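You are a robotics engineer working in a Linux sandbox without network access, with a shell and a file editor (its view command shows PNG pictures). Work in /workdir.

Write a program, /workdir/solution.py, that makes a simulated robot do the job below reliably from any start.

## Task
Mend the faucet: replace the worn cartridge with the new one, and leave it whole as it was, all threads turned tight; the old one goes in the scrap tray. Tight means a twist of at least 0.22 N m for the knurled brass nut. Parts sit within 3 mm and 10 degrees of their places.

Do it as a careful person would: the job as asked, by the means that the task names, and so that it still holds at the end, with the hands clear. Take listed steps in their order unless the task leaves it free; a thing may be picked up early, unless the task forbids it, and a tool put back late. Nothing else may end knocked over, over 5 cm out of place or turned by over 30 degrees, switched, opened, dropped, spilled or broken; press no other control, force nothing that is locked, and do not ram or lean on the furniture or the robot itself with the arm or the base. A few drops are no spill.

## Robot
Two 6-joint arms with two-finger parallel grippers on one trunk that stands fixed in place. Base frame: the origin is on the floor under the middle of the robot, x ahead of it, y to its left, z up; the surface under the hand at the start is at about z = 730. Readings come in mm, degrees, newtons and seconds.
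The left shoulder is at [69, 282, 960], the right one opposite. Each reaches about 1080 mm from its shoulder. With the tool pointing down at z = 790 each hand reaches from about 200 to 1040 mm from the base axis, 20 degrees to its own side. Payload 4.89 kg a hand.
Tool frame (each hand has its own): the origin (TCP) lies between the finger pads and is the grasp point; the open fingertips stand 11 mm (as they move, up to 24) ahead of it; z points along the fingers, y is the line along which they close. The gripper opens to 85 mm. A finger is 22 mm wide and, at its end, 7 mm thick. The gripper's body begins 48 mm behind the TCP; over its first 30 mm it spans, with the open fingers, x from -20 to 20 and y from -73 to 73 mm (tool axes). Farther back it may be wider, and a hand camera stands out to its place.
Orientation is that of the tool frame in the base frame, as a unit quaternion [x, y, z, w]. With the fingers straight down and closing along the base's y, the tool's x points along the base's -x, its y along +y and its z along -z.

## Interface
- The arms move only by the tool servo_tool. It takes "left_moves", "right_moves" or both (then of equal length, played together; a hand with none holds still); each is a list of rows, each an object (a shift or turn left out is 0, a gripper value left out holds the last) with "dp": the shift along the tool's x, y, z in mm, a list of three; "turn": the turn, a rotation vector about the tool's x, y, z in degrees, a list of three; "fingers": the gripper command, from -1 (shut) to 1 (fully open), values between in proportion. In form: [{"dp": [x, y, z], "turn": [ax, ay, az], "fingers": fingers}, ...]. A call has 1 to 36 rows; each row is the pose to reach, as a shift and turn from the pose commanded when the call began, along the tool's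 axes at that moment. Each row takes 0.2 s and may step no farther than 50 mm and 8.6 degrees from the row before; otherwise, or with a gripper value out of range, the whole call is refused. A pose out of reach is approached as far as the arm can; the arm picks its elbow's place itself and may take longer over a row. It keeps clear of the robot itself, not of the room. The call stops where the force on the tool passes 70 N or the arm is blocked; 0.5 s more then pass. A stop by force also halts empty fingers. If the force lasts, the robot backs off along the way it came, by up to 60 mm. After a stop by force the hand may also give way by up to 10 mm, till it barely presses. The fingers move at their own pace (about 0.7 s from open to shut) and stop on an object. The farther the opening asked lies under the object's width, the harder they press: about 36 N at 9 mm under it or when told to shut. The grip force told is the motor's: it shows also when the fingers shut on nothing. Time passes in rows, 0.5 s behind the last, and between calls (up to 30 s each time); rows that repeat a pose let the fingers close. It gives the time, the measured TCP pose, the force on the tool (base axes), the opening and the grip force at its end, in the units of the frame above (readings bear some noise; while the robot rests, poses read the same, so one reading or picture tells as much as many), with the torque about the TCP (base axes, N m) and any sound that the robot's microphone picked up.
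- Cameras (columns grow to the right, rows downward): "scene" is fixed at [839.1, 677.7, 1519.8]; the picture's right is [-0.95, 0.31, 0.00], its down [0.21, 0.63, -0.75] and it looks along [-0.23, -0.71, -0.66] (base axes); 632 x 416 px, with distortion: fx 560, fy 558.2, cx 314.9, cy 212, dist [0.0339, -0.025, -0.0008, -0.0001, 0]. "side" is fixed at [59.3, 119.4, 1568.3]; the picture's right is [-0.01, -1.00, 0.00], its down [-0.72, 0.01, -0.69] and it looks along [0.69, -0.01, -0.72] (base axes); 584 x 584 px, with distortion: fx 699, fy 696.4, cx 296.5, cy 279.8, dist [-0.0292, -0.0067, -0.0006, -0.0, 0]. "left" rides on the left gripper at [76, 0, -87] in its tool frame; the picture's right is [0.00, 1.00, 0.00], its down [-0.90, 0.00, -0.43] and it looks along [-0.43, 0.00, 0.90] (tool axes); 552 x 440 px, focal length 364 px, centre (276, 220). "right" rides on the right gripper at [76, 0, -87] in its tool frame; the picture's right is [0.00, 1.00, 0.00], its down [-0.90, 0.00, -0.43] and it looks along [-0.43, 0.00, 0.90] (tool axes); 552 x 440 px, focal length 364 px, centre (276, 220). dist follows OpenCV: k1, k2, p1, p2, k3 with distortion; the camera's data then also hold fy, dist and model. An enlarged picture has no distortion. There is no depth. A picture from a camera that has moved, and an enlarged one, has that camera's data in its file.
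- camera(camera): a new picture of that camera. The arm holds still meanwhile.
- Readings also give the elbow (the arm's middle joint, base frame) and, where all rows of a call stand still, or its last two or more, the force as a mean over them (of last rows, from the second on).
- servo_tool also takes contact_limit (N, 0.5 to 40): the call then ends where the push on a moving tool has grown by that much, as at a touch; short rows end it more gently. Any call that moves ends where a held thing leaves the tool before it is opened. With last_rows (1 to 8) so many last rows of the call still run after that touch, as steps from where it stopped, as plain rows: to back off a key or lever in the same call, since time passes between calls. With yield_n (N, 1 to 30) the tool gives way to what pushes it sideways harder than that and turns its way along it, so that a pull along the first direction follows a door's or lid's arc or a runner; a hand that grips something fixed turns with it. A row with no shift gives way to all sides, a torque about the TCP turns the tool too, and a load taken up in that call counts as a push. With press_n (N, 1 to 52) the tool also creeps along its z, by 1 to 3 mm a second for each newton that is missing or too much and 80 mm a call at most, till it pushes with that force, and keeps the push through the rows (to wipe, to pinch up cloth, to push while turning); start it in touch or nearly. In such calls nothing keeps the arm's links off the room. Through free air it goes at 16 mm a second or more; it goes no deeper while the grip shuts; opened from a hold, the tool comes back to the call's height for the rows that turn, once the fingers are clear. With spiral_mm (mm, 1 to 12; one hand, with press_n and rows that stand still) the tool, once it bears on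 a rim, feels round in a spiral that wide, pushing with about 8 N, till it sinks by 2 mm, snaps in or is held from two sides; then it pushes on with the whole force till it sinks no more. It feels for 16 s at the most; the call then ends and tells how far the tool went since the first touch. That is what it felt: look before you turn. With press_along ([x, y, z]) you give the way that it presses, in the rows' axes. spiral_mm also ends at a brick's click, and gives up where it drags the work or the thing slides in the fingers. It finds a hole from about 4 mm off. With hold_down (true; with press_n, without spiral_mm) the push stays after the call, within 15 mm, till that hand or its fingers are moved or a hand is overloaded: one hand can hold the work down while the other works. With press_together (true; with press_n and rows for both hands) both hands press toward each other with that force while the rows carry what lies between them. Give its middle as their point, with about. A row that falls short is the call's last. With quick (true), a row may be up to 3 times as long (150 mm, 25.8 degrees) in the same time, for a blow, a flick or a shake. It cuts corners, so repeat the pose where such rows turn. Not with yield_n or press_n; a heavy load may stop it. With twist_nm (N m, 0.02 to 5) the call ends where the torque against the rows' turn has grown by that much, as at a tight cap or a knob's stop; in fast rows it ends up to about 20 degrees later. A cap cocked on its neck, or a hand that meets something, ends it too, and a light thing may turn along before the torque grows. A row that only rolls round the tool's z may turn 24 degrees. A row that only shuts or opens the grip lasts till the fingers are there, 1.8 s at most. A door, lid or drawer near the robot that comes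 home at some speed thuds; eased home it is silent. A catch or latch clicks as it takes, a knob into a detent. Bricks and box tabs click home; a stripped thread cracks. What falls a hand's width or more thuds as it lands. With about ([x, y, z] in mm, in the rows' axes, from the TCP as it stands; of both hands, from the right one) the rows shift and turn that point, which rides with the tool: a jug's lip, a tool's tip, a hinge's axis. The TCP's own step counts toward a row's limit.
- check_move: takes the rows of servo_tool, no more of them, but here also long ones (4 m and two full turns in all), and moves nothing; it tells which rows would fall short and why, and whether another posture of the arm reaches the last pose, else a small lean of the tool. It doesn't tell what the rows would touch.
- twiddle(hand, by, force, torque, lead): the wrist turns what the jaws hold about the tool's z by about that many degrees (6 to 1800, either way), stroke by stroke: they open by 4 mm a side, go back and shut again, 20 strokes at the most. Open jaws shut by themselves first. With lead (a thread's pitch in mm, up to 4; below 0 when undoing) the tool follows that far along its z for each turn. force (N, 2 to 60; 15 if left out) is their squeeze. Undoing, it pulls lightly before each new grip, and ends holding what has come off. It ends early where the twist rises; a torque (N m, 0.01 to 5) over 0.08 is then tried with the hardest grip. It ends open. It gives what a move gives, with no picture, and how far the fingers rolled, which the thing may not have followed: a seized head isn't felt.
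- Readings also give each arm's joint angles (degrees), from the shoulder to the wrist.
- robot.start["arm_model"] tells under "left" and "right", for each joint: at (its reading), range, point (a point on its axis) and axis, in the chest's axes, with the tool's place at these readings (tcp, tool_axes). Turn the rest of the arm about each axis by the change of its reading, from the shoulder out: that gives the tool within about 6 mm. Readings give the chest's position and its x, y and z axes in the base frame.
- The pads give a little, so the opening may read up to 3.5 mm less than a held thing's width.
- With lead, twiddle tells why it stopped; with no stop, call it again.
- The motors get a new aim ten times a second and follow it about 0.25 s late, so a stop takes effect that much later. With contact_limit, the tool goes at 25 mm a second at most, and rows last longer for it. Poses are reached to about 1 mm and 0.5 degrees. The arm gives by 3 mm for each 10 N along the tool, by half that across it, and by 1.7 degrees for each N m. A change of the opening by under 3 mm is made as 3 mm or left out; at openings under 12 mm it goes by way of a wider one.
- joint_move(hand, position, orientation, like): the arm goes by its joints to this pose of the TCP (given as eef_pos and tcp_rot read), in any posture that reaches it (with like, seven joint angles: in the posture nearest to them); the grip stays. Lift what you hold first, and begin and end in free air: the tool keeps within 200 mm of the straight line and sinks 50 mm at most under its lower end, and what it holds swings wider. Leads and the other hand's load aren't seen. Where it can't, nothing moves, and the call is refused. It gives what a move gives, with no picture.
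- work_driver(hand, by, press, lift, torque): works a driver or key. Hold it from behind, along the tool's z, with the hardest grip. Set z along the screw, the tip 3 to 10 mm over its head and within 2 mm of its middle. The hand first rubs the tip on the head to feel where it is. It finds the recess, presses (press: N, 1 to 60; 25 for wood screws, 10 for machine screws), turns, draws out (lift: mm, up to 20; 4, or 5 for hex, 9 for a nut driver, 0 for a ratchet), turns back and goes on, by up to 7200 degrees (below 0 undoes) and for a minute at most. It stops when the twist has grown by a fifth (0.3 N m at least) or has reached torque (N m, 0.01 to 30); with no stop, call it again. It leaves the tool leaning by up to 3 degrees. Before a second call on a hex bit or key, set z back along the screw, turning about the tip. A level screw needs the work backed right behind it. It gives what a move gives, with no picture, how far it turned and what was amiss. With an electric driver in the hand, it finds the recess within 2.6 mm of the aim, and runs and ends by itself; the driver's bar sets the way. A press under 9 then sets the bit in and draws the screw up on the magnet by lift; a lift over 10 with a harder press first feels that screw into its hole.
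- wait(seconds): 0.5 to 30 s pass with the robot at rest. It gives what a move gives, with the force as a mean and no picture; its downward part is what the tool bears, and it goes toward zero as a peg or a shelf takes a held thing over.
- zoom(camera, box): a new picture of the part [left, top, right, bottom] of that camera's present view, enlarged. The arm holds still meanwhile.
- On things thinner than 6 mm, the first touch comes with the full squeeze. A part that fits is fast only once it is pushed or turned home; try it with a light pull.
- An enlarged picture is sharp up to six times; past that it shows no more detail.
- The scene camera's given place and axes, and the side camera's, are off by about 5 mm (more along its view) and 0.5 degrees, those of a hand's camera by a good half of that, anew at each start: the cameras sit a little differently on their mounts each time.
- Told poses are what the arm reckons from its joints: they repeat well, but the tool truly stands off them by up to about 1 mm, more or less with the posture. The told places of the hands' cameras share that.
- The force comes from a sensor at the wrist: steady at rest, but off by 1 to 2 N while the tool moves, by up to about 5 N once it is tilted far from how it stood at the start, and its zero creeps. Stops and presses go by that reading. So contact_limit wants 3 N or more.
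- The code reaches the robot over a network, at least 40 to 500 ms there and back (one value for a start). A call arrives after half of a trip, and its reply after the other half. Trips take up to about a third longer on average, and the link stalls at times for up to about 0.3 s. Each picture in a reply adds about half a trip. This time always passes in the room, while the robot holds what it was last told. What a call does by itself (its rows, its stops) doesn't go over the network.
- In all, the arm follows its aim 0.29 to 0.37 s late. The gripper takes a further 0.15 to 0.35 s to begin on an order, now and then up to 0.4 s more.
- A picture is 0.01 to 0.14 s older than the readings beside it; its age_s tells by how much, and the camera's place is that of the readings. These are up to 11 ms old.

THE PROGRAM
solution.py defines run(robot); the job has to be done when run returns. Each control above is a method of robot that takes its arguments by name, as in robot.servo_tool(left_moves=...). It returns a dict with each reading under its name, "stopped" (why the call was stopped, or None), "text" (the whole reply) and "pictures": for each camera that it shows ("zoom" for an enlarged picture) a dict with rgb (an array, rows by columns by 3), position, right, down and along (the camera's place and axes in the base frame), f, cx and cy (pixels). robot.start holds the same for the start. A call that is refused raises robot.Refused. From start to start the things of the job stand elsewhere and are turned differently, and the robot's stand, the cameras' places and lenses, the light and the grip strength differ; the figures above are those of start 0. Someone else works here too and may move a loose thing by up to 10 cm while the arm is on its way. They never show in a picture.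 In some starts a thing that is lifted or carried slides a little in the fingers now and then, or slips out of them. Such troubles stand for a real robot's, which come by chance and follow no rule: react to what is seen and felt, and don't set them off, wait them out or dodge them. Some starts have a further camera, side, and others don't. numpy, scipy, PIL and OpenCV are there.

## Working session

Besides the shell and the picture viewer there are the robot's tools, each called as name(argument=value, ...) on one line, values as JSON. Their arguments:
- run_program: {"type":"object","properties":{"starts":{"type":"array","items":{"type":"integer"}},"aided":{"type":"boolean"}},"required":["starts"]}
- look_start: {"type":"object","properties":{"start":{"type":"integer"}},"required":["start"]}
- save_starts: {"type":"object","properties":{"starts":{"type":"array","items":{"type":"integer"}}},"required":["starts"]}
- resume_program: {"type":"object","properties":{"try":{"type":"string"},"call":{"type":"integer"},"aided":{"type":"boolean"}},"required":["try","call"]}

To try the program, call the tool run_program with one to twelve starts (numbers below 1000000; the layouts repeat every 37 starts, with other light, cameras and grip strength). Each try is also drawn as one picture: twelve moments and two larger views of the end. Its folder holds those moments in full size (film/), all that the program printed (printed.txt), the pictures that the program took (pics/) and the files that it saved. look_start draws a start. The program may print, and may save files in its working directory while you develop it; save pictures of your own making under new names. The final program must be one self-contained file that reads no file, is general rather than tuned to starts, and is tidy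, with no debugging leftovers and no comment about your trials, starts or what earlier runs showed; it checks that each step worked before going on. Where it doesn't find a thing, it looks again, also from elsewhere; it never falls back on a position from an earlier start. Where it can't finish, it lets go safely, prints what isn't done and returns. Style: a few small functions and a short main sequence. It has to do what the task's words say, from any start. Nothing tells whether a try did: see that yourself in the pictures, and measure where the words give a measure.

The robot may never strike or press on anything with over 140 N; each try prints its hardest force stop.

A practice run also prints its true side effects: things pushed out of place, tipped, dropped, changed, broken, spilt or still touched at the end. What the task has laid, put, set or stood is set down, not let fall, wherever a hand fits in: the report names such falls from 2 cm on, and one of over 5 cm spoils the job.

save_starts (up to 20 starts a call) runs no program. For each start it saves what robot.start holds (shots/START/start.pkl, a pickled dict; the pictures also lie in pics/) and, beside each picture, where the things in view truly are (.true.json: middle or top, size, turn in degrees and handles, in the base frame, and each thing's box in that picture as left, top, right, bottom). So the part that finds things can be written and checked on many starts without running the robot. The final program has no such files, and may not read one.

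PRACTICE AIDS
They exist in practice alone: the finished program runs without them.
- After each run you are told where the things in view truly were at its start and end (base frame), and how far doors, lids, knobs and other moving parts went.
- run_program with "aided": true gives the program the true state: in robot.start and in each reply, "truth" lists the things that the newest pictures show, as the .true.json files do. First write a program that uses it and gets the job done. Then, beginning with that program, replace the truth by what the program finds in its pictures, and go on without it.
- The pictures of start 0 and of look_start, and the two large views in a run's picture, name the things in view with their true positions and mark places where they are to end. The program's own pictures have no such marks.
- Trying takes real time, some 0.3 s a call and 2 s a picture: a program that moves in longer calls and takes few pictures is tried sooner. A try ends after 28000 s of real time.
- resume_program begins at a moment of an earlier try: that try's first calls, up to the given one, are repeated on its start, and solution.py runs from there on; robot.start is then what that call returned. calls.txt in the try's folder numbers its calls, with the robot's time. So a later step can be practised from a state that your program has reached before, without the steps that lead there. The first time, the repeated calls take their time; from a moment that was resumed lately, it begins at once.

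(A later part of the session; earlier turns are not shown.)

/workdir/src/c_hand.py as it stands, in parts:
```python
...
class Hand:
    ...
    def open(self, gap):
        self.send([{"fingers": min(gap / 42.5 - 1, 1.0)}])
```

```bash
cd /workdir; ls; ls src dev runs shots | head -120; cat src/a_geometry.py src/b1_solid.py src/c_hand.py
```

```text
dev
pics
runs
shots
solution.py
src
start0
dev:
colours.py
e1.py
e2.py
e3.py
e4.py
e5.py
e6.py
e7.py
fitdim.py
fitdim2.py
grip.py
lib0.py
log.py
m1.png
m2.png
mont.py
rect.py
summ.py
util.py

runs:
003_start9
004_start0
005_start0
006_start0
007_start0
008_start0
009_start0
010_start0
011_start0
011_start24

shots:
0
1
10
11
12
13
14
15
16
17
18
19
2
20
21
22
23
24
25
26
27
28
29
3
30
31
32
33
34
35
4
5
6
7
8
9

src:
a_geometry.py
b1_solid.py
c_hand.py
import cv2
import numpy as np
from scipy.optimize import least_squares
from scipy.spatial import ConvexHull
from scipy.spatial.transform import Rotation


class Trouble(Exception):
    """A step that could not be done."""


# ---------------------------------------------------------------- poses (4 x 4 matrices, mm and degrees)

def shift(x=0.0, y=0.0, z=0.0):
    pose = np.eye(4)
    pose[:3, 3] = x, y, z
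    return pose


def turn(x=0.0, y=0.0, z=0.0):
    pose = np.eye(4)
    pose[:3, :3] = Rotation.from_rotvec([x, y, z], degrees=True).as_matrix()
    return pose


def apply(pose, points):
    return np.asarray(points, float) @ pose[:3, :3].T + pose[:3, 3]


def rotvec(pose):
    return Rotation.from_matrix(pose[:3, :3]).as_rotvec(degrees=True)


def unit(v):
    return v / (np.linalg.norm(v, axis=-1, keepdims=True) + 1e-12)


def bearing(v):
    return np.degrees(np.arctan2(v[1], v[0]))


def wrap(angle):
    return (angle + 180) % 360 - 180


def apart(a, b):
    """The level distance between two poses."""
    return np.linalg.norm((a - b)[:2, 3])


def at_height(pose, z):
    return shift(z=z - pose[2, 3]) @ pose


inv = np.linalg.inv
DOWN = turn(x=180)


# ---------------------------------------------------------------- shapes

class Solid:
    """A convex piece of a thing, with points along its edges and over its faces."""

    def __init__(self, paint, *corners):
        corners = np.vstack(corners).astype(float)
        hull = ConvexHull(corners)
        self.paint, self.corners = paint, corners
        self.planes = np.unique(hull.equations.round(5), axis=0)
        normals, edges = hull.equations[:, :3], []
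        for face, others in enumerate(hull.neighbors):
            for k, other in enumerate(others):
                if face < other and normals[face] @ normals[other] < 0.9999:
                    a, b = corners[np.delete(hull.simplices[face], k)]
                    count = int(np.linalg.norm(b - a) / 1.5) + 1
                    edges += [(a + (b - a) * (i + 0.5) / count, unit(b - a), normals[face], normals[other])
                              for i in range(count)]
        self.edges = np.array(edges)
        triangles = corners[hull.simplices]
        areas = np.linalg.norm(np.cross(*(triangles[:, 1:] - triangles[:, :1]).swapaxes(0, 1)), axis=1)
        chance = np.random.default_rng(0)
        faces = chance.choice(len(areas), 120, p=areas / areas.sum())
        self.skin = np.einsum("nk,nkd->nd", chance.dirichlet([1, 1, 1], len(faces)), triangles[faces])

    def hides(self, points, eye):
        """Which points lie behind this solid, seen from the eye."""
        rays = eye - points
        height = (points + 0.3 * unit(rays)) @ self.planes[:, :3].T + self.planes[:, 3] + 0.01
        rate = rays @ self.planes[:, :3].T + 1e-9
        enter = np.where(rate < 0, -height / rate, 0).max(axis=1)
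        leave = np.where(rate > 0, -height / rate, 1).min(axis=1)
        return np.maximum(enter, 0) < leave

    def outline(self, eye):
        """Points and directions of the creases and contours that face the eye."""
        point, _, one, two = self.edges.swapaxes(0, 1)
        facing = [np.sum(normal * (eye - point), axis=1) > 0 for normal in (one, two)]
        crease = np.sum(one * two, axis=1) < 0.9
        return self.edges[(facing[0] != facing[1]) | (crease & facing[0]), :2]


def ring(radius, z, count=48):
    angles = np.linspace(0, 2 * np.pi, count, endpoint=False)
    return np.c_[radius * np.cos(angles), radius * np.sin(angles), np.full(count, z)]


def box(xs, ys, zs):
    return np.array([(x, y, z) for x in xs for y in ys for z in zs], float)


def both(half):
    return -half, half


# ---------------------------------------------------------------- one arm

class Hand:
    """An arm with its gripper. It keeps the commanded pose, from which servo_tool counts its rows."""

    def __init__(self, robot, side):
        self.robot, self.side, self.told = robot, side, robot.start
        self.base = np.add(robot.start["chest position"], robot.start["arm_model"][side]["point"][0])
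        self.aim = self.pose

    def reading(self, name):
        return np.array(self.told[f"{self.side}_{name}"])

    @property
    def pose(self):
        pose = shift(*self.reading("eef_pos"))
        pose[:3, :3] = Rotation.from_quat(self.reading("tcp_rot")).as_matrix()
        return pose

    @property
    def gap(self):
        return float(self.reading("finger_gap"))

    def posture(self, pose):
        """For a tool pose: the reach to spare, the wrist's roll, the arm's bearing, and balls round the wrist."""
        side = 1 if self.side == "left" else -1
        wrist = pose[:3, 3] - 242 * pose[:3, 2]
        radius = np.linalg.norm((wrist - self.base)[:2])
        azimuth = bearing(wrist - self.base) + side * np.degrees(np.arcsin(134 / max(radius, 135)))
        out, across = turn(z=azimuth)[:3, :2].T
        link = unit(np.cross(pose[:3, 2], across))
        inner = wrist - 100 * link
        outer = inner + 127 * side * across
        spare = min(817 - np.hypot((inner - self.base) @ out, inner[2] - self.base[2]), radius - 300)
        roll = bearing([-link @ pose[:3, 0], -link @ pose[:3, 1]])
        return spare, roll, azimuth, np.c_[[wrist, inner, outer], [75, 70, 70]]

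    def reaches(self, pose):
        spare, roll = self.posture(pose)[:2]
        return spare > 12 and abs(roll) < 165

    def path(self, goal, step):
        """Poses along the straight line to the goal; the wrist turns the way that keeps it off its end stop."""
        ends = []
        for pose in (self.aim, goal):
            axis = np.cross([0, 0, -1], pose[:3, 2])
            lean = unit(axis) * np.degrees(np.arctan2(np.linalg.norm(axis), -pose[2, 2]))
            yaw = bearing((turn(*-lean) @ pose)[:, 0])
            _, roll, azimuth, _ = self.posture(pose)
            middle = azimuth + 180 + roll
            ends.append(np.r_[pose[:3, 3], lean, middle + wrap(yaw - middle)])
        change = ends[1] - ends[0]
        count = int(1.5 * max(np.linalg.norm(change[:3]) / step, np.linalg.norm(change[3:]) / 7.5)) + 1
        ease = np.arange(1, count + 1) / count
        places = ends[0] + np.outer(ease ** 2 * (3 - 2 * ease), change)
        return [shift(*p[:3]) @ turn(*p[3:6]) @ turn(z=p[6]) @ DOWN for p in places]

    def send(self, rows, **options):
        """One servo_tool call. Returns why it stopped early, or None."""
        self.told = self.robot.servo_tool(**{f"{self.side}_moves": rows}, **options)
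        short = "out of reach" if "out of reach" in self.told["text"] else None
        stopped = self.told["stopped"] or short
        if stopped or "press_n" in options:
            self.aim = self.pose
        else:
            self.aim = self.aim @ shift(*rows[-1].get("dp", [])) @ turn(*rows[-1].get("turn", []))
        return stopped

    def follow(self, poses, **options):
        for first in range(0, len(poses), 22):
            steps = [inv(self.aim) @ pose for pose in poses[first:first + 22]]
            stopped = self.send([{"dp": s[:3, 3].tolist(), "turn": rotvec(s).tolist()} for s in steps], **options)
            if stopped:
                return stopped

    def go(self, goal, step=40):
        """A move through free air."""
        stopped = self.follow(self.path(goal, step))
        if stopped:
            raise Trouble(f"a move was stopped: {stopped}")
        error = inv(self.aim) @ self.pose
        self.aim = self.aim @ shift(*error[:3, 3] / 2) @ turn(*rotvec(error) / 2)

    def settle(self, goal):
        """A move through free air that ends as close to the goal as the joints' friction lets it."""
        for _ in range(4):
            self.go(goal)
            error = inv(goal) @ self.pose
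            if np.linalg.norm(error[:3, 3]) < 0.6 and np.linalg.norm(rotvec(error)) < 0.6:
                return

    def feel(self, drop, limit=5):
        """Goes straight down until it touches, by `drop` at the most. Returns whether it touched."""
        depths = np.linspace(0, drop, int(abs(drop) / 3) + 2)[1:]
        return bool(self.follow([shift(z=-d) @ self.aim for d in depths], contact_limit=limit))

    def roll(self, angle, advance=0.0, step=20, **options):
        parts = np.linspace(0, 1, int(abs(angle) / step) + 2)[1:]
        return self.send([{"dp": [0, 0, advance * k], "turn": [0, 0, angle * k]} for k in parts], **options)

    def open(self, gap):
        self.send([{"fingers": min(gap / 42.5 - 1, 1.0)}])
```

```bash
cd /workdir; cat dev/log.py dev/util.py dev/mont.py; cat solution.py | tail -80; cat shots/0/pics/*scene*.true.json | head -c 3000
```

```text
# ---- development wrapper
import pickle as _pickle, json as _json
np.set_printoptions(suppress=True,precision=2,linewidth=200)
class Logged:
    def __init__(s,robot):
        s._r=robot; s.start=robot.start; s.Refused=robot.Refused; s.log=[]; s.n=0; s.tag=''; s.truth={}; s.last=robot.start; s.f=open('trace.txt','w'); s.npic=0
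        s.note(robot.start)
    def note(s,r):
        for t in r.get('truth',[]):
            if 'centre' in t: s.truth[t['name']]=t
    def __getattr__(s,name):
        fn=getattr(s._r,name)
        def call(**kw):
            import sys
            r=fn(**kw); s.n+=1; s.note(r)
            fr=sys._getframe(1); st=[]
            while fr and len(st)<7:
                st.append(fr.f_code.co_name); fr=fr.f_back
            st='<'.join(x for x in st if x not in('send','follow','run','<module>','call'))[:60]
            if 'time' in r:
                s.last=r; side='left' if ('left_moves' in kw or kw.get('hand')=='left') else 'right' if ('right_moves' in kw or kw.get('hand')=='right') else getattr(s,'side','left')
                s.side=side
                g=lambda k:r[side+'_'+k]
                ex=[l[:150] for l in r['text'].split('\n') if not l.startswith(('time','left_','right_','chest','left joints','right joints'))]
                s.f.write(f"{s.n} t={r['time']:.0f} {st} {side[0]} p={g('eef_pos')} F={g('ft_force')} Tz={g('torque')[2]} gap={g('finger_gap')} gf={g('grasp_force')} q7={g('joint angles')[6]} {ex or ''}\n")
            elif r.get('pictures'):
                p=list(r['pictures'].values())[0]; s.npic+=1
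                s.log.append(dict(n=s.n,k=s.npic,tag=s.tag,stack=st,kw=kw,truth=r.get('truth'),told={k:v for k,v in s.last.items() if k not in('pictures','text','truth','arm_model')},cam={k:v for k,v in p.items() if k!='rgb'}))
                s.f.write(f"{s.n} PIC {s.npic} {st} {s.tag} {kw} "+' | '.join(f"{t['name']} {t['centre']} {t['yaw']} t{t['tilt']}" for t in r.get('truth') or [] if 'centre' in t and t['name'] in ('new cartridge','worn cartridge','knurled brass nut','faucet handle'))+'\n')
                _pickle.dump(s.log,open('log.pkl','wb'))
            s.f.flush()
            return r
        return call
_run=run
def run(robot):
    _run(Logged(robot))
import json,pickle,glob,numpy as np,cv2
from mont import mont
np.set_printoptions(suppress=True,precision=2,linewidth=200)
def start(s): return pickle.load(open(f'/workdir/shots/{s}/start.pkl','rb'))
def things(s):
    th={}
    for f in glob.glob(f'/workdir/shots/{s}/pics/*.true.json'):
        for t in json.load(open(f))['things']:
            if 'centre' in t: th[t['name']]=t
    return th
def loadpic(path):
    p={k:(np.array(v) if isinstance(v,list) else v) for k,v in json.load(open(path+'.json')).items()}
    p['rgb']=cv2.imread(path+'.png')[...,::-1].copy(); return p
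def proj(p,X):
    d=(np.asarray(X,float)-p['position'])@np.array([p['right'],p['down'],p['along']]).T
    x,y=d[...,0]/d[...,2],d[...,1]/d[...,2]
    if 'dist' in p:
        k1,k2,p1,p2,k3=p['dist']; r=x*x+y*y; g=1+k1*r+k2*r*r
        x,y=x*g+2*p1*x*y+p2*(r+2*x*x),y*g+p1*(r+2*y*y)+2*p2*x*y
    return np.stack([x*p['f']+p['cx'],y*p.get('fy',p['f'])+p['cy']],-1)
def Rz(a):
    c,s=np.cos(np.radians(a)),np.sin(np.radians(a)); return np.array([[c,-s,0],[s,c,0],[0,0,1.]])
import sys,cv2,numpy as np
def mont(ims,cols,w=None,labels=None):
    H=max(i.shape[0] for i in ims);W=max(i.shape[1] for i in ims)
    rows=(len(ims)+cols-1)//cols
    out=np.zeros((rows*H,cols*W,3),np.uint8)
    for k,i in enumerate(ims):
        if i.ndim==2: i=cv2.cvtColor(i,cv2.COLOR_GRAY2BGR)
        r,c=divmod(k,cols); out[r*H:r*H+i.shape[0],c*W:c*W+i.shape[1]]=i
        if labels: cv2.putText(out,str(labels[k]),(c*W+3,r*H+16),0,0.55,(0,255,255),2)
    if w: out=cv2.resize(out,(w,int(out.shape[0]*w/out.shape[1])),interpolation=cv2.INTER_AREA)
    return out
if __name__=='__main__':
    o,cols,w=sys.argv[1],int(sys.argv[2]),int(sys.argv[3])
    fs=sys.argv[4:]
    cv2.imwrite(o,mont([cv2.imread(f) for f in fs],cols,w or None,[f.replace('shots/','').replace('pics/','').replace('.png','')[-28:] for f in fs]))
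                return

    def feel(self, drop, limit=5):
        """Goes straight down until it touches, by `drop` at the most. Returns whether it touched."""
        depths = np.linspace(0, drop, int(abs(drop) / 3) + 2)[1:]
        return bool(self.follow([shift(z=-d) @ self.aim for d in depths], contact_limit=limit))

    def roll(self, angle, advance=0.0, step=20, **options):
        parts = np.linspace(0, 1, int(abs(angle) / step) + 2)[1:]
        return self.send([{"dp": [0, 0, advance * k], "turn": [0, 0, angle * k]} for k in parts], **options)

    def open(self, gap):
        self.send([{"fingers": min(gap / 42.5 - 1, 1.0)}])
def run(robot):
    T=robot.truth
    a=Hand(robot,'left'); b=Hand(robot,'right')
    n=T['knurled brass nut']; F=shift(*n['centre'][:2],730)@turn(z=n['yaw']-90)
    n=T['new cartridge']; C=shift(*n['centre'][:2],730)@turn(z=n['yaw']-90)
    CAM=np.eye(4); CAM[:3]=np.array([[0,1,0],[-0.9028,0,-0.43],[-0.43,0,0.9028],[76,0,-87]]).T
    def snap(X,size):
        cam=a.pose@CAM; d=apply(inv(cam),X); u=d[:2]/d[2]*364+[276,220]; w=size/d[2]*364/2
        robot.zoom(camera='left',box=[int(max(0,u[0]-w*1.25)),int(max(0,u[1]-w)),int(min(552,u[0]+w*1.25)),int(min(440,u[1]+w))])
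    b.go(at_height(b.pose,1200)); b.go(shift(350,-400,1200)@turn(z=180)@DOWN)
    a.go(at_height(F,1000)@DOWN)
    print(a.posture(a.pose)[:3],a.reading('joint angles'))
    for yaw,z,dx,dy in [(0,930,0,0),(0,1010,-20,50),(90,930,20,0),(90,1010,0,-50),(-90,930,-20,0),(-90,1010,0,50),(160,930,0,0),(160,1010,20,-40)]:
        g=at_height(F,z)@turn(z=yaw)@DOWN@shift(dx,dy)
        if not a.reaches(g): print('skip',yaw); continue
        a.go(g); robot.tag='cal'; snap(apply(F,[0,0,140]),110); robot.camera(camera='left')
        print(a.posture(a.pose)[:3],a.reading('joint angles'))
    a.go(at_height(F,1000)@DOWN)
    for P,h,size,yaw,pitch,back in [(F,90,260,90,35,170),(F,120,110,90,35,130),(F,120,110,0,35,130),(C,35,90,0,35,110),(C,35,90,-60,35,110),(C,35,90,0,0,110)]:
        g=P@shift(z=h)@turn(z=yaw)@turn(y=pitch)@DOWN@shift(z=-back)
        if not a.reaches(g): print('skip',yaw,pitch,a.posture(g)[:3]); continue
        a.go(at_height(g,1010)); a.go(g); robot.tag='side'; snap(apply(P,[0,0,h]),size)
        print(a.posture(a.pose)[:3],a.reading('joint angles'))
        a.go(at_height(g,1010))
    # the other gripper seen from the side
    a.go(shift(450,300,1100)@turn(z=90)@turn(y=55)@DOWN)
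    b.go(shift(450,-150,950)@turn(z=180)@DOWN)
    robot.tag='grip'; robot.camera(camera='left'); b.open(10); robot.camera(camera='left')
    b.go(shift(450,-150,950)@turn(z=90)@DOWN); robot.camera(camera='left'); b.open(85); robot.camera(camera='left')


# ---- development wrapper
import pickle as _pickle, json as _json
np.set_printoptions(suppress=True,precision=2,linewidth=200)
class Logged:
    def __init__(s,robot):
        s._r=robot; s.start=robot.start; s.Refused=robot.Refused; s.log=[]; s.n=0; s.tag=''; s.truth={}; s.last=robot.start; s.f=open('trace.txt','w'); s.npic=0
        s.note(robot.start)
    def note(s,r):
        for t in r.get('truth',[]):
            if 'centre' in t: s.truth[t['name']]=t
    def __getattr__(s,name):
        fn=getattr(s._r,name)
        def call(**kw):
            import sys
            r=fn(**kw); s.n+=1; s.note(r)
            fr=sys._getframe(1); st=[]
            while fr and len(st)<7:
                st.append(fr.f_code.co_name); fr=fr.f_back
            st='<'.join(x for x in st if x not in('send','follow','run','<module>','call'))[:60]
            if 'time' in r:
                s.last=r; side='left' if ('left_moves' in kw or kw.get('hand')=='left') else 'right' if ('right_moves' in kw or kw.get('hand')=='right') else getattr(s,'side','left')
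                s.side=side
                g=lambda k:r[side+'_'+k]
                ex=[l[:150] for l in r['text'].split('\n') if not l.startswith(('time','left_','right_','chest','left joints','right joints'))]
                s.f.write(f"{s.n} t={r['time']:.0f} {st} {side[0]} p={g('eef_pos')} F={g('ft_force')} Tz={g('torque')[2]} gap={g('finger_gap')} gf={g('grasp_force')} q7={g('joint angles')[6]} {ex or ''}\n")
            elif r.get('pictures'):
                p=list(r['pictures'].values())[0]; s.npic+=1
                s.log.append(dict(n=s.n,k=s.npic,tag=s.tag,stack=st,kw=kw,truth=r.get('truth'),told={k:v for k,v in s.last.items() if k not in('pictures','text','truth','arm_model')},cam={k:v for k,v in p.items() if k!='rgb'}))
                s.f.write(f"{s.n} PIC {s.npic} {st} {s.tag} {kw} "+' | '.join(f"{t['name']} {t['centre']} {t['yaw']} t{t['tilt']}" for t in r.get('truth') or [] if 'centre' in t and t['name'] in ('new cartridge','worn cartridge','knurled brass nut','faucet handle'))+'\n')
                _pickle.dump(s.log,open('log.pkl','wb'))
            s.f.flush()
            return r
        return call
_run=run
def run(robot):
    _run(Logged(robot))
{"time_s": 0.0, "things": [{"name": "new cartridge", "centre": [605.0, 197.0, 765.0], "size": [35.0, 38.0, 70.0], "yaw": -121.0, "tilt": 0, "foot_top_z": [730.0, 800.0], "box": [348, 328, 373, 365]}, {"name": "knurled brass nut", "centre": [686.0, 106.0, 831.0], "size": [54.0, 54.0, 28.0], "yaw": -135.0, "tilt": 0, "foot_top_z": [817.0, 845.0], "box": [278, 276, 312, 306]}, {"name": "faucet handle", "centre": [713.0, 79.0, 874.0], "size": [48.0, 124.0, 55.0], "yaw": -135.0, "tilt": 0, "foot_top_z": [846.0, 901.0], "box": [236, 234, 310, 293]}, {"name": "scrap tray", "top": [540.0, 12.0, 734.0], "size": [114.0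, 114.0], "yaw": -135.0}, {"name": "scrap tray", "centre": [540.0, 12.0, 745.0], "size": [120.0, 120.0, 30.0], "yaw": -135.0, "tilt": 0, "foot_top_z": [730.0, 760.0], "box": [316, 230, 397, 298]}, {"name": "faucet leaflet", "centre": [915.0, -123.0, 987.0], "size": [420.0, 155.0, 283.0], "yaw": -135.0, "tilt": 0, "foot_top_z": [845.0, 1128.0], "box": [-11, 16, 237, 320]}, {"name": "blue breaker", "centre": [810.0, 414.0, 764.0], "size": [25.0, 76.0, 69.0], "yaw": -133.0, "tilt": 0, "foot_top_z": [730.0, 799.0]}, {"name": "white breaker", "centre": [850.0, 454.0, 764.0], "size": [25.0, 76.0, 69.0], "yaw": -136.0, "tilt": 0, "foot_top_z": [730.0, 799.0]}, {"name": "blue breaker", "centre": [887.0, 336.0, 764.0], "size": [25.0, 76.0, 69.0], "yaw": -135.0, "tilt": 0, "foot_top_z": [730.0, 799.0]}]}
```

```bash
cd /workdir; python3 dev/mont.py dev/m1.png 2 1300 start0/pics/000_scene.png start0/pics/000_side.png start0/pics/000_left.png start0/pics/000_right.png; ls runs/011_start0/pics | head -50; cat runs/011_start0/trace.txt | grep PIC | cut -c1-250
```

```text
000_left.json
000_left.png
000_right.json
000_right.png
000_scene.json
000_scene.png
000_side.json
000_side.png
006_zoom.json
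006_zoom.png
007_left.json
007_left.png
010_zoom.json
010_zoom.png
011_left.json
011_left.png
013_zoom.json
013_zoom.png
014_left.json
014_left.png
017_zoom.json
017_zoom.png
018_left.json
018_left.png
022_zoom.json
022_zoom.png
023_left.json
023_left.png
026_zoom.json
026_zoom.png
027_left.json
027_left.png
033_zoom.json
033_zoom.png
034_left.json
034_left.png
036_zoom.json
036_zoom.png
037_left.json
037_left.png
044_zoom.json
044_zoom.png
048_zoom.json
048_zoom.png
054_zoom.json
054_zoom.png
059_zoom.json
059_zoom.png
064_zoom.json
064_zoom.png
5 PIC 1 snap<_run_code<_run_module_as_main cal {'camera': 'left', 'box': [125, 110, 426, 352]} new cartridge [605.0, 197.0, 765.0] -121.0 t0 | knurled brass nut [686.0, 106.0, 831.0] -135.0 t0 | faucet handle [713.0, 79.0, 874.0] -135.0 t0
6 PIC 2 _run_code<_run_module_as_main cal {'camera': 'left'} new cartridge [605.0, 197.0, 765.0] -121.0 t0 | knurled brass nut [686.0, 106.0, 831.0] -135.0 t0 | faucet handle [713.0, 79.0, 874.0] -135.0 t0
8 PIC 3 snap<_run_code<_run_module_as_main cal {'camera': 'left', 'box': [89, 57, 307, 231]} new cartridge [605.0, 197.0, 765.0] -121.0 t0 | knurled brass nut [686.0, 106.0, 831.0] -135.0 t0 | faucet handle [713.0, 79.0, 874.0] -135.0 t0
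9 PIC 4 _run_code<_run_module_as_main cal {'camera': 'left'} new cartridge [605.0, 197.0, 765.0] -121.0 t0 | knurled brass nut [686.0, 106.0, 831.0] -135.0 t0 | faucet handle [713.0, 79.0, 874.0] -135.0 t0
11 PIC 5 snap<_run_code<_run_module_as_main cal {'camera': 'left', 'box': [131, 152, 421, 384]} new cartridge [605.0, 197.0, 765.0] -121.0 t0 | knurled brass nut [686.0, 106.0, 831.0] -135.0 t0 | faucet handle [713.0, 79.0, 874.0] -135.0 t0
12 PIC 6 _run_code<_run_module_as_main cal {'camera': 'left'} new cartridge [605.0, 197.0, 765.0] -121.0 t0 | knurled brass nut [686.0, 106.0, 831.0] -135.0 t0 | faucet handle [713.0, 79.0, 874.0] -135.0 t0
14 PIC 7 snap<_run_code<_run_module_as_main cal {'camera': 'left', 'box': [247, 91, 458, 260]} new cartridge [605.0, 197.0, 765.0] -121.0 t0 | knurled brass nut [686.0, 106.0, 831.0] -135.0 t0 | faucet handle [713.0, 79.0, 874.0] -135.0 t0
15 PIC 8 _run_code<_run_module_as_main cal {'camera': 'left'} new cartridge [605.0, 197.0, 765.0] -121.0 t0 | knurled brass nut [686.0, 106.0, 831.0] -135.0 t0 | faucet handle [713.0, 79.0, 874.0] -135.0 t0
18 PIC 9 snap<_run_code<_run_module_as_main cal {'camera': 'left', 'box': [116, 62, 435, 317]} new cartridge [605.0, 197.0, 765.0] -121.0 t0 | knurled brass nut [686.0, 106.0, 831.0] -135.0 t0 | faucet handle [713.0, 79.0, 874.0] -135.0 t0
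19 PIC 10 _run_code<_run_module_as_main cal {'camera': 'left'} new cartridge [605.0, 197.0, 765.0] -121.0 t0 | knurled brass nut [686.0, 106.0, 831.0] -135.0 t0 | faucet handle [713.0, 79.0, 874.0] -135.0 t0
21 PIC 11 snap<_run_code<_run_module_as_main cal {'camera': 'left', 'box': [93, 89, 304, 258]} new cartridge [605.0, 197.0, 765.0] -121.0 t0 | knurled brass nut [686.0, 106.0, 831.0] -135.0 t0 | faucet handle [713.0, 79.0, 874.0] -135.0 t0
22 PIC 12 _run_code<_run_module_as_main cal {'camera': 'left'} new cartridge [605.0, 197.0, 765.0] -121.0 t0 | knurled brass nut [686.0, 106.0, 831.0] -135.0 t0 | faucet handle [713.0, 79.0, 874.0] -135.0 t0
26 PIC 13 snap<_run_code<_run_module_as_main cal {'camera': 'left', 'box': [125, 110, 428, 352]} new cartridge [605.0, 197.0, 765.0] -121.0 t0 | knurled brass nut [686.0, 106.0, 831.0] -135.0 t0 | faucet handle [713.0, 79.0, 874.0] -135.0 t0
27 PIC 14 _run_code<_run_module_as_main cal {'camera': 'left'} new cartridge [605.0, 197.0, 765.0] -121.0 t0 | knurled brass nut [686.0, 106.0, 831.0] -135.0 t0 | faucet handle [713.0, 79.0, 874.0] -135.0 t0
29 PIC 15 snap<_run_code<_run_module_as_main cal {'camera': 'left', 'box': [232, 122, 435, 285]} new cartridge [605.0, 197.0, 765.0] -121.0 t0 | knurled brass nut [686.0, 106.0, 831.0] -135.0 t0 | faucet handle [713.0, 79.0, 874.0] -135.0 t0
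30 PIC 16 _run_code<_run_module_as_main cal {'camera': 'left'} new cartridge [605.0, 197.0, 765.0] -121.0 t0 | knurled brass nut [686.0, 106.0, 831.0] -135.0 t0 | faucet handle [713.0, 79.0, 874.0] -135.0 t0
35 PIC 17 snap<_run_code<_run_module_as_main side {'camera': 'left', 'box': [53, 0, 500, 341]} new cartridge [605.0, 197.0, 765.0] -121.0 t0 | knurled brass nut [686.0, 106.0, 831.0] -135.0 t0 | faucet handle [713.0, 79.0, 874.0] -135.0 t0
39 PIC 18 snap<_run_code<_run_module_as_main side {'camera': 'left', 'box': [166, 92, 385, 267]} new cartridge [605.0, 197.0, 765.0] -121.0 t0 | knurled brass nut [686.0, 106.0, 831.0] -135.0 t0 | faucet handle [713.0, 79.0, 874.0] -135.0 t0
43 PIC 19 snap<_run_code<_run_module_as_main side {'camera': 'left', 'box': [166, 92, 385, 268]} new cartridge [605.0, 197.0, 765.0] -121.0 t0 | knurled brass nut [686.0, 106.0, 831.0] -135.0 t0 | faucet handle [713.0, 79.0, 874.0] -135.0 t0
47 PIC 20 snap<_run_code<_run_module_as_main side {'camera': 'left', 'box': [178, 113, 373, 269]} new cartridge [605.0, 197.0, 765.0] -121.0 t0 | knurled brass nut [686.0, 106.0, 831.0] -135.0 t0 | faucet handle [713.0, 79.0, 874.0] -135.0 t0
51 PIC 21 snap<_run_code<_run_module_as_main side {'camera': 'left', 'box': [177, 114, 372, 269]} new cartridge [605.0, 197.0, 765.0] -121.0 t0 | knurled brass nut [686.0, 106.0, 831.0] -135.0 t0 | faucet handle [713.0, 79.0, 874.0] -135.0 t0
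55 PIC 22 snap<_run_code<_run_module_as_main side {'camera': 'left', 'box': [177, 113, 372, 269]} new cartridge [605.0, 197.0, 765.0] -121.0 t0 | knurled brass nut [686.0, 106.0, 831.0] -135.0 t0 | faucet handle [713.0, 79.0, 874.0] -135.0 t0
59 PIC 23 _run_code<_run_module_as_main grip {'camera': 'left'} new cartridge [605.0, 197.0, 765.0] -121.0 t0 | knurled brass nut [686.0, 106.0, 831.0] -135.0 t0 | faucet handle [713.0, 79.0, 874.0] -135.0 t0
61 PIC 24 _run_code<_run_module_as_main grip {'camera': 'left'} new cartridge [605.0, 197.0, 765.0] -121.0 t0 | knurled brass nut [686.0, 106.0, 831.0] -135.0 t0 | faucet handle [713.0, 79.0, 874.0] -135.0 t0
63 PIC 25 _run_code<_run_module_as_main grip {'camera': 'left'} new cartridge [605.0, 197.0, 765.0] -121.0 t0 | knurled brass nut [686.0, 106.0, 831.0] -135.0 t0 | faucet handle [713.0, 79.0, 874.0] -135.0 t0
65 PIC 26 _run_code<_run_module_as_main grip {'camera': 'left'} new cartridge [605.0, 197.0, 765.0] -121.0 t0 | knurled brass nut [686.0, 106.0, 831.0] -135.0 t0 | faucet handle [713.0, 79.0, 874.0] -135.0 t0
```

View /workdir/dev/m1.png

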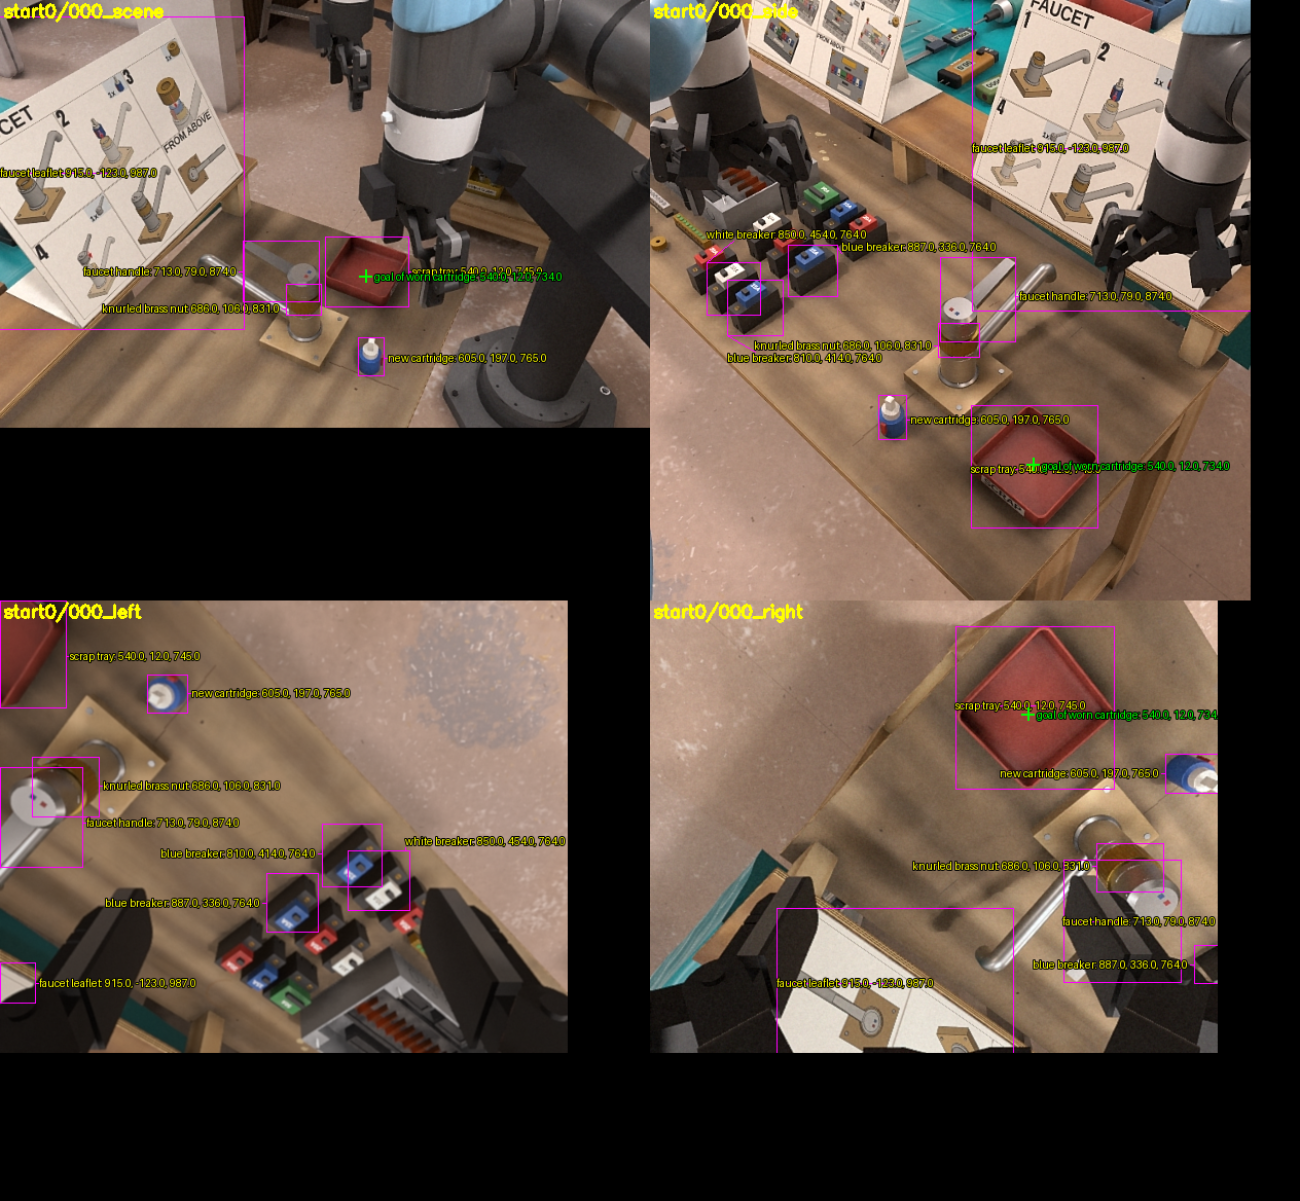

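```bash
cd /workdir; P=runs/011_start0/pics; python3 dev/mont.py dev/m1.png 3 1650 $P/006_zoom.png $P/010_zoom.png $P/013_zoom.png $P/044_zoom.png $P/048_zoom.png $P/054_zoom.png $P/007_left.png $P/011_left.png $P/014_left.png; python3 -c "
import json,cv2
print(json.load(open('$P/006_zoom.json'))); print(cv2.imread('$P/006_zoom.png').shape,cv2.imread('$P/048_zoom.png').shape)"; ls runs/011_start0/pics | tail -14; cat dev/fitdim2.py | head -80
```

```text
{'position': [632.8, 158.9, 1018.0], 'right': [0.706, 0.7082, 0.0012], 'down': [0.6396, -0.6384, 0.4282], 'along': [0.304, -0.3016, -0.9037], 'f': 661.8, 'cx': 276.9, 'cy': 200.0, 'age_s': 0.047}
(440, 552, 3) (440, 552, 3)
059_zoom.json
059_zoom.png
064_zoom.json
064_zoom.png
069_zoom.json
069_zoom.png
074_left.json
074_left.png
077_left.json
077_left.png
079_left.json
079_left.png
082_left.json
082_left.png
from fitdim import *
import fitdim
from scipy.ndimage import map_coordinates
D.update(pl=55,sc=43,sx=8,hT=38,hH=33,hz=116,lz0=35,lz1=54,lt=9,lx=-100,pH=16)
class Raw:
    def __init__(s,paint,*c): s.corners=np.vstack(c).astype(float)
RealSolid=fitdim.Solid
def raw(d):
    fitdim.Solid=Raw; m=models(d); fitdim.Solid=RealSolid; return m
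keys=[k for k in D if k not in('kz0',)]
runs=[('../runs/011_start0',(685.7,106.2,135),(605,197,-211)),('../runs/011_start24',(650.6,70.7,135),(623,215,26))]
views=[]
for ri,(run,f,c) in enumerate(runs):
    fs=sorted(glob.glob(run+'/pics/*zoom.png'))
    for fn in fs:
        p=loadpic(fn[:-4]); views.append((ri,p,campose(p),cv2.GaussianBlur(p['rgb'].astype('f4'),(0,0),1.2)))
x=np.r_[[D[k] for k in keys],np.zeros(2*12)]; x0=x.copy(); nk=len(keys)
def unpack(x):
    d=dict(D); d.update(zip(keys,x[:nk])); out=[]
    for ri,(run,f,c) in enumerate(runs):
        q=x[nk+12*ri:nk+12*ri+12]
        out.append((shift(*q[:3])@turn(*q[3:6]),shift(f[0]+q[6],f[1]+q[7],730)@turn(z=f[2]+q[8]),shift(c[0]+q[9],c[1]+q[10],730)@turn(z=c[2]+q[11])))
    return d,out
sig=np.r_[np.full(nk,3.),np.tile([3,3,3,.4,.4,.4,1,1,1,1,1,1],2)]
for k in('cR','nR','hR','nH'): sig[keys.index(k)]=0.1
for it,rng in enumerate([3,2,1.5,1,0.8,0.6,0.5]):
    d,out=unpack(x); ms=models(d); obs=[]
    for ri,p,M,img in views:
        Mc=M@out[ri][0]
        for mi in(0,1):
            P=out[ri][1+mi]; eye=apply(inv(P),Mc[:3,3])
            for si,s in enumerate(ms[mi]):
                E=s.outline(eye); hid=np.zeros(len(E),bool)
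                for s2 in ms[mi]: hid|=s2.hides(E[:,0],eye)
                E=E[~hid]
                if not len(E): continue
                X=apply(P,E[:,0]); u=pr(p,Mc,X); t=unit(pr(p,Mc,apply(P,E[:,0]+.1*E[:,1]))-u); n=t[:,::-1]*[1,-1]
                dep=apply(inv(Mc),X)[:,2]; sc=p['f']/dep
                ok=(u[:,0]>10)&(u[:,0]<540)&(u[:,1]>10)&(u[:,1]<430)&(dep>50)&(sc>1.8)
                if not ok.any(): continue
                E,u,n,sc=E[ok],u[ok],n[ok],sc[ok]
                o=np.linspace(-1,1,25)[None]*rng*sc[:,None]; q=u[:,None]+o[...,None]*n[:,None]
                smp=lambda q:cv2.remap(img,q[...,0].astype('f4'),q[...,1].astype('f4'),1,borderMode=1)
                g=np.linalg.norm(smp(q+n[:,None])-smp(q-n[:,None]),axis=2)
                j=g.argmax(1); ok=(j>0)&(j<24)&(g.max(1)>7)
                C=s.corners; a=np.linalg.norm(np.cross(C[None]-E[:,0,None],E[:,1,None]),axis=2); ij=np.argsort(a,1)[:,:2]
                A,B=C[ij[:,0]],C[ij[:,1]]; tt=np.sum((E[:,0]-A)*(B-A),1)/np.sum((B-A)**2,1)
                tgt=q[np.arange(len(q)),j]
                if ok.any(): obs.append((ri,p,M,mi,si,ij[ok],tt[ok,None],tgt[ok],n[ok],sc[ok]))
    def res(x):
        d,out=unpack(x); ms=raw(d); r=[(x-x0)/sig*0.3]
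        for ri,p,M,mi,si,ij,tt,tgt,n,sc in obs:
            C=ms[mi][si].corners; X=C[ij[:,0]]*(1-tt)+C[ij[:,1]]*tt
            r.append(np.sum((pr(p,M@out[ri][0],apply(out[ri][1+mi],X))-tgt)*n,1)/sc)
        return np.concatenate(r)
    so=least_squares(res,x,loss='cauchy',f_scale=rng/4,max_nfev=6); x=so.x
    print(rng,len(so.fun),np.median(abs(so.fun)))
print({k:round(float(v),1) for k,v in zip(keys,x)}); print(x[nk:].reshape(2,12))
d,out=unpack(x); fau,cart=models(d); ims=[]
for k in (0,2,8,9,11,12):
    ri,p,M,_=views[k]; M=M@out[ri][0]; im=p['rgb'][...,::-1].copy()
    for m,P in ((fau,out[ri][1]),(cart,out[ri][2])):
        E=outl(m,apply(inv(P),M[:3,3]))
        for u in pr(p,M,apply(P,E[:,0])): cv2.circle(im,(int(round(u[0])),int(round(u[1]))),0,(0,255,0),-1)
    ims.append(im)
cv2.imwrite('m1.png',mont(ims,3))
```

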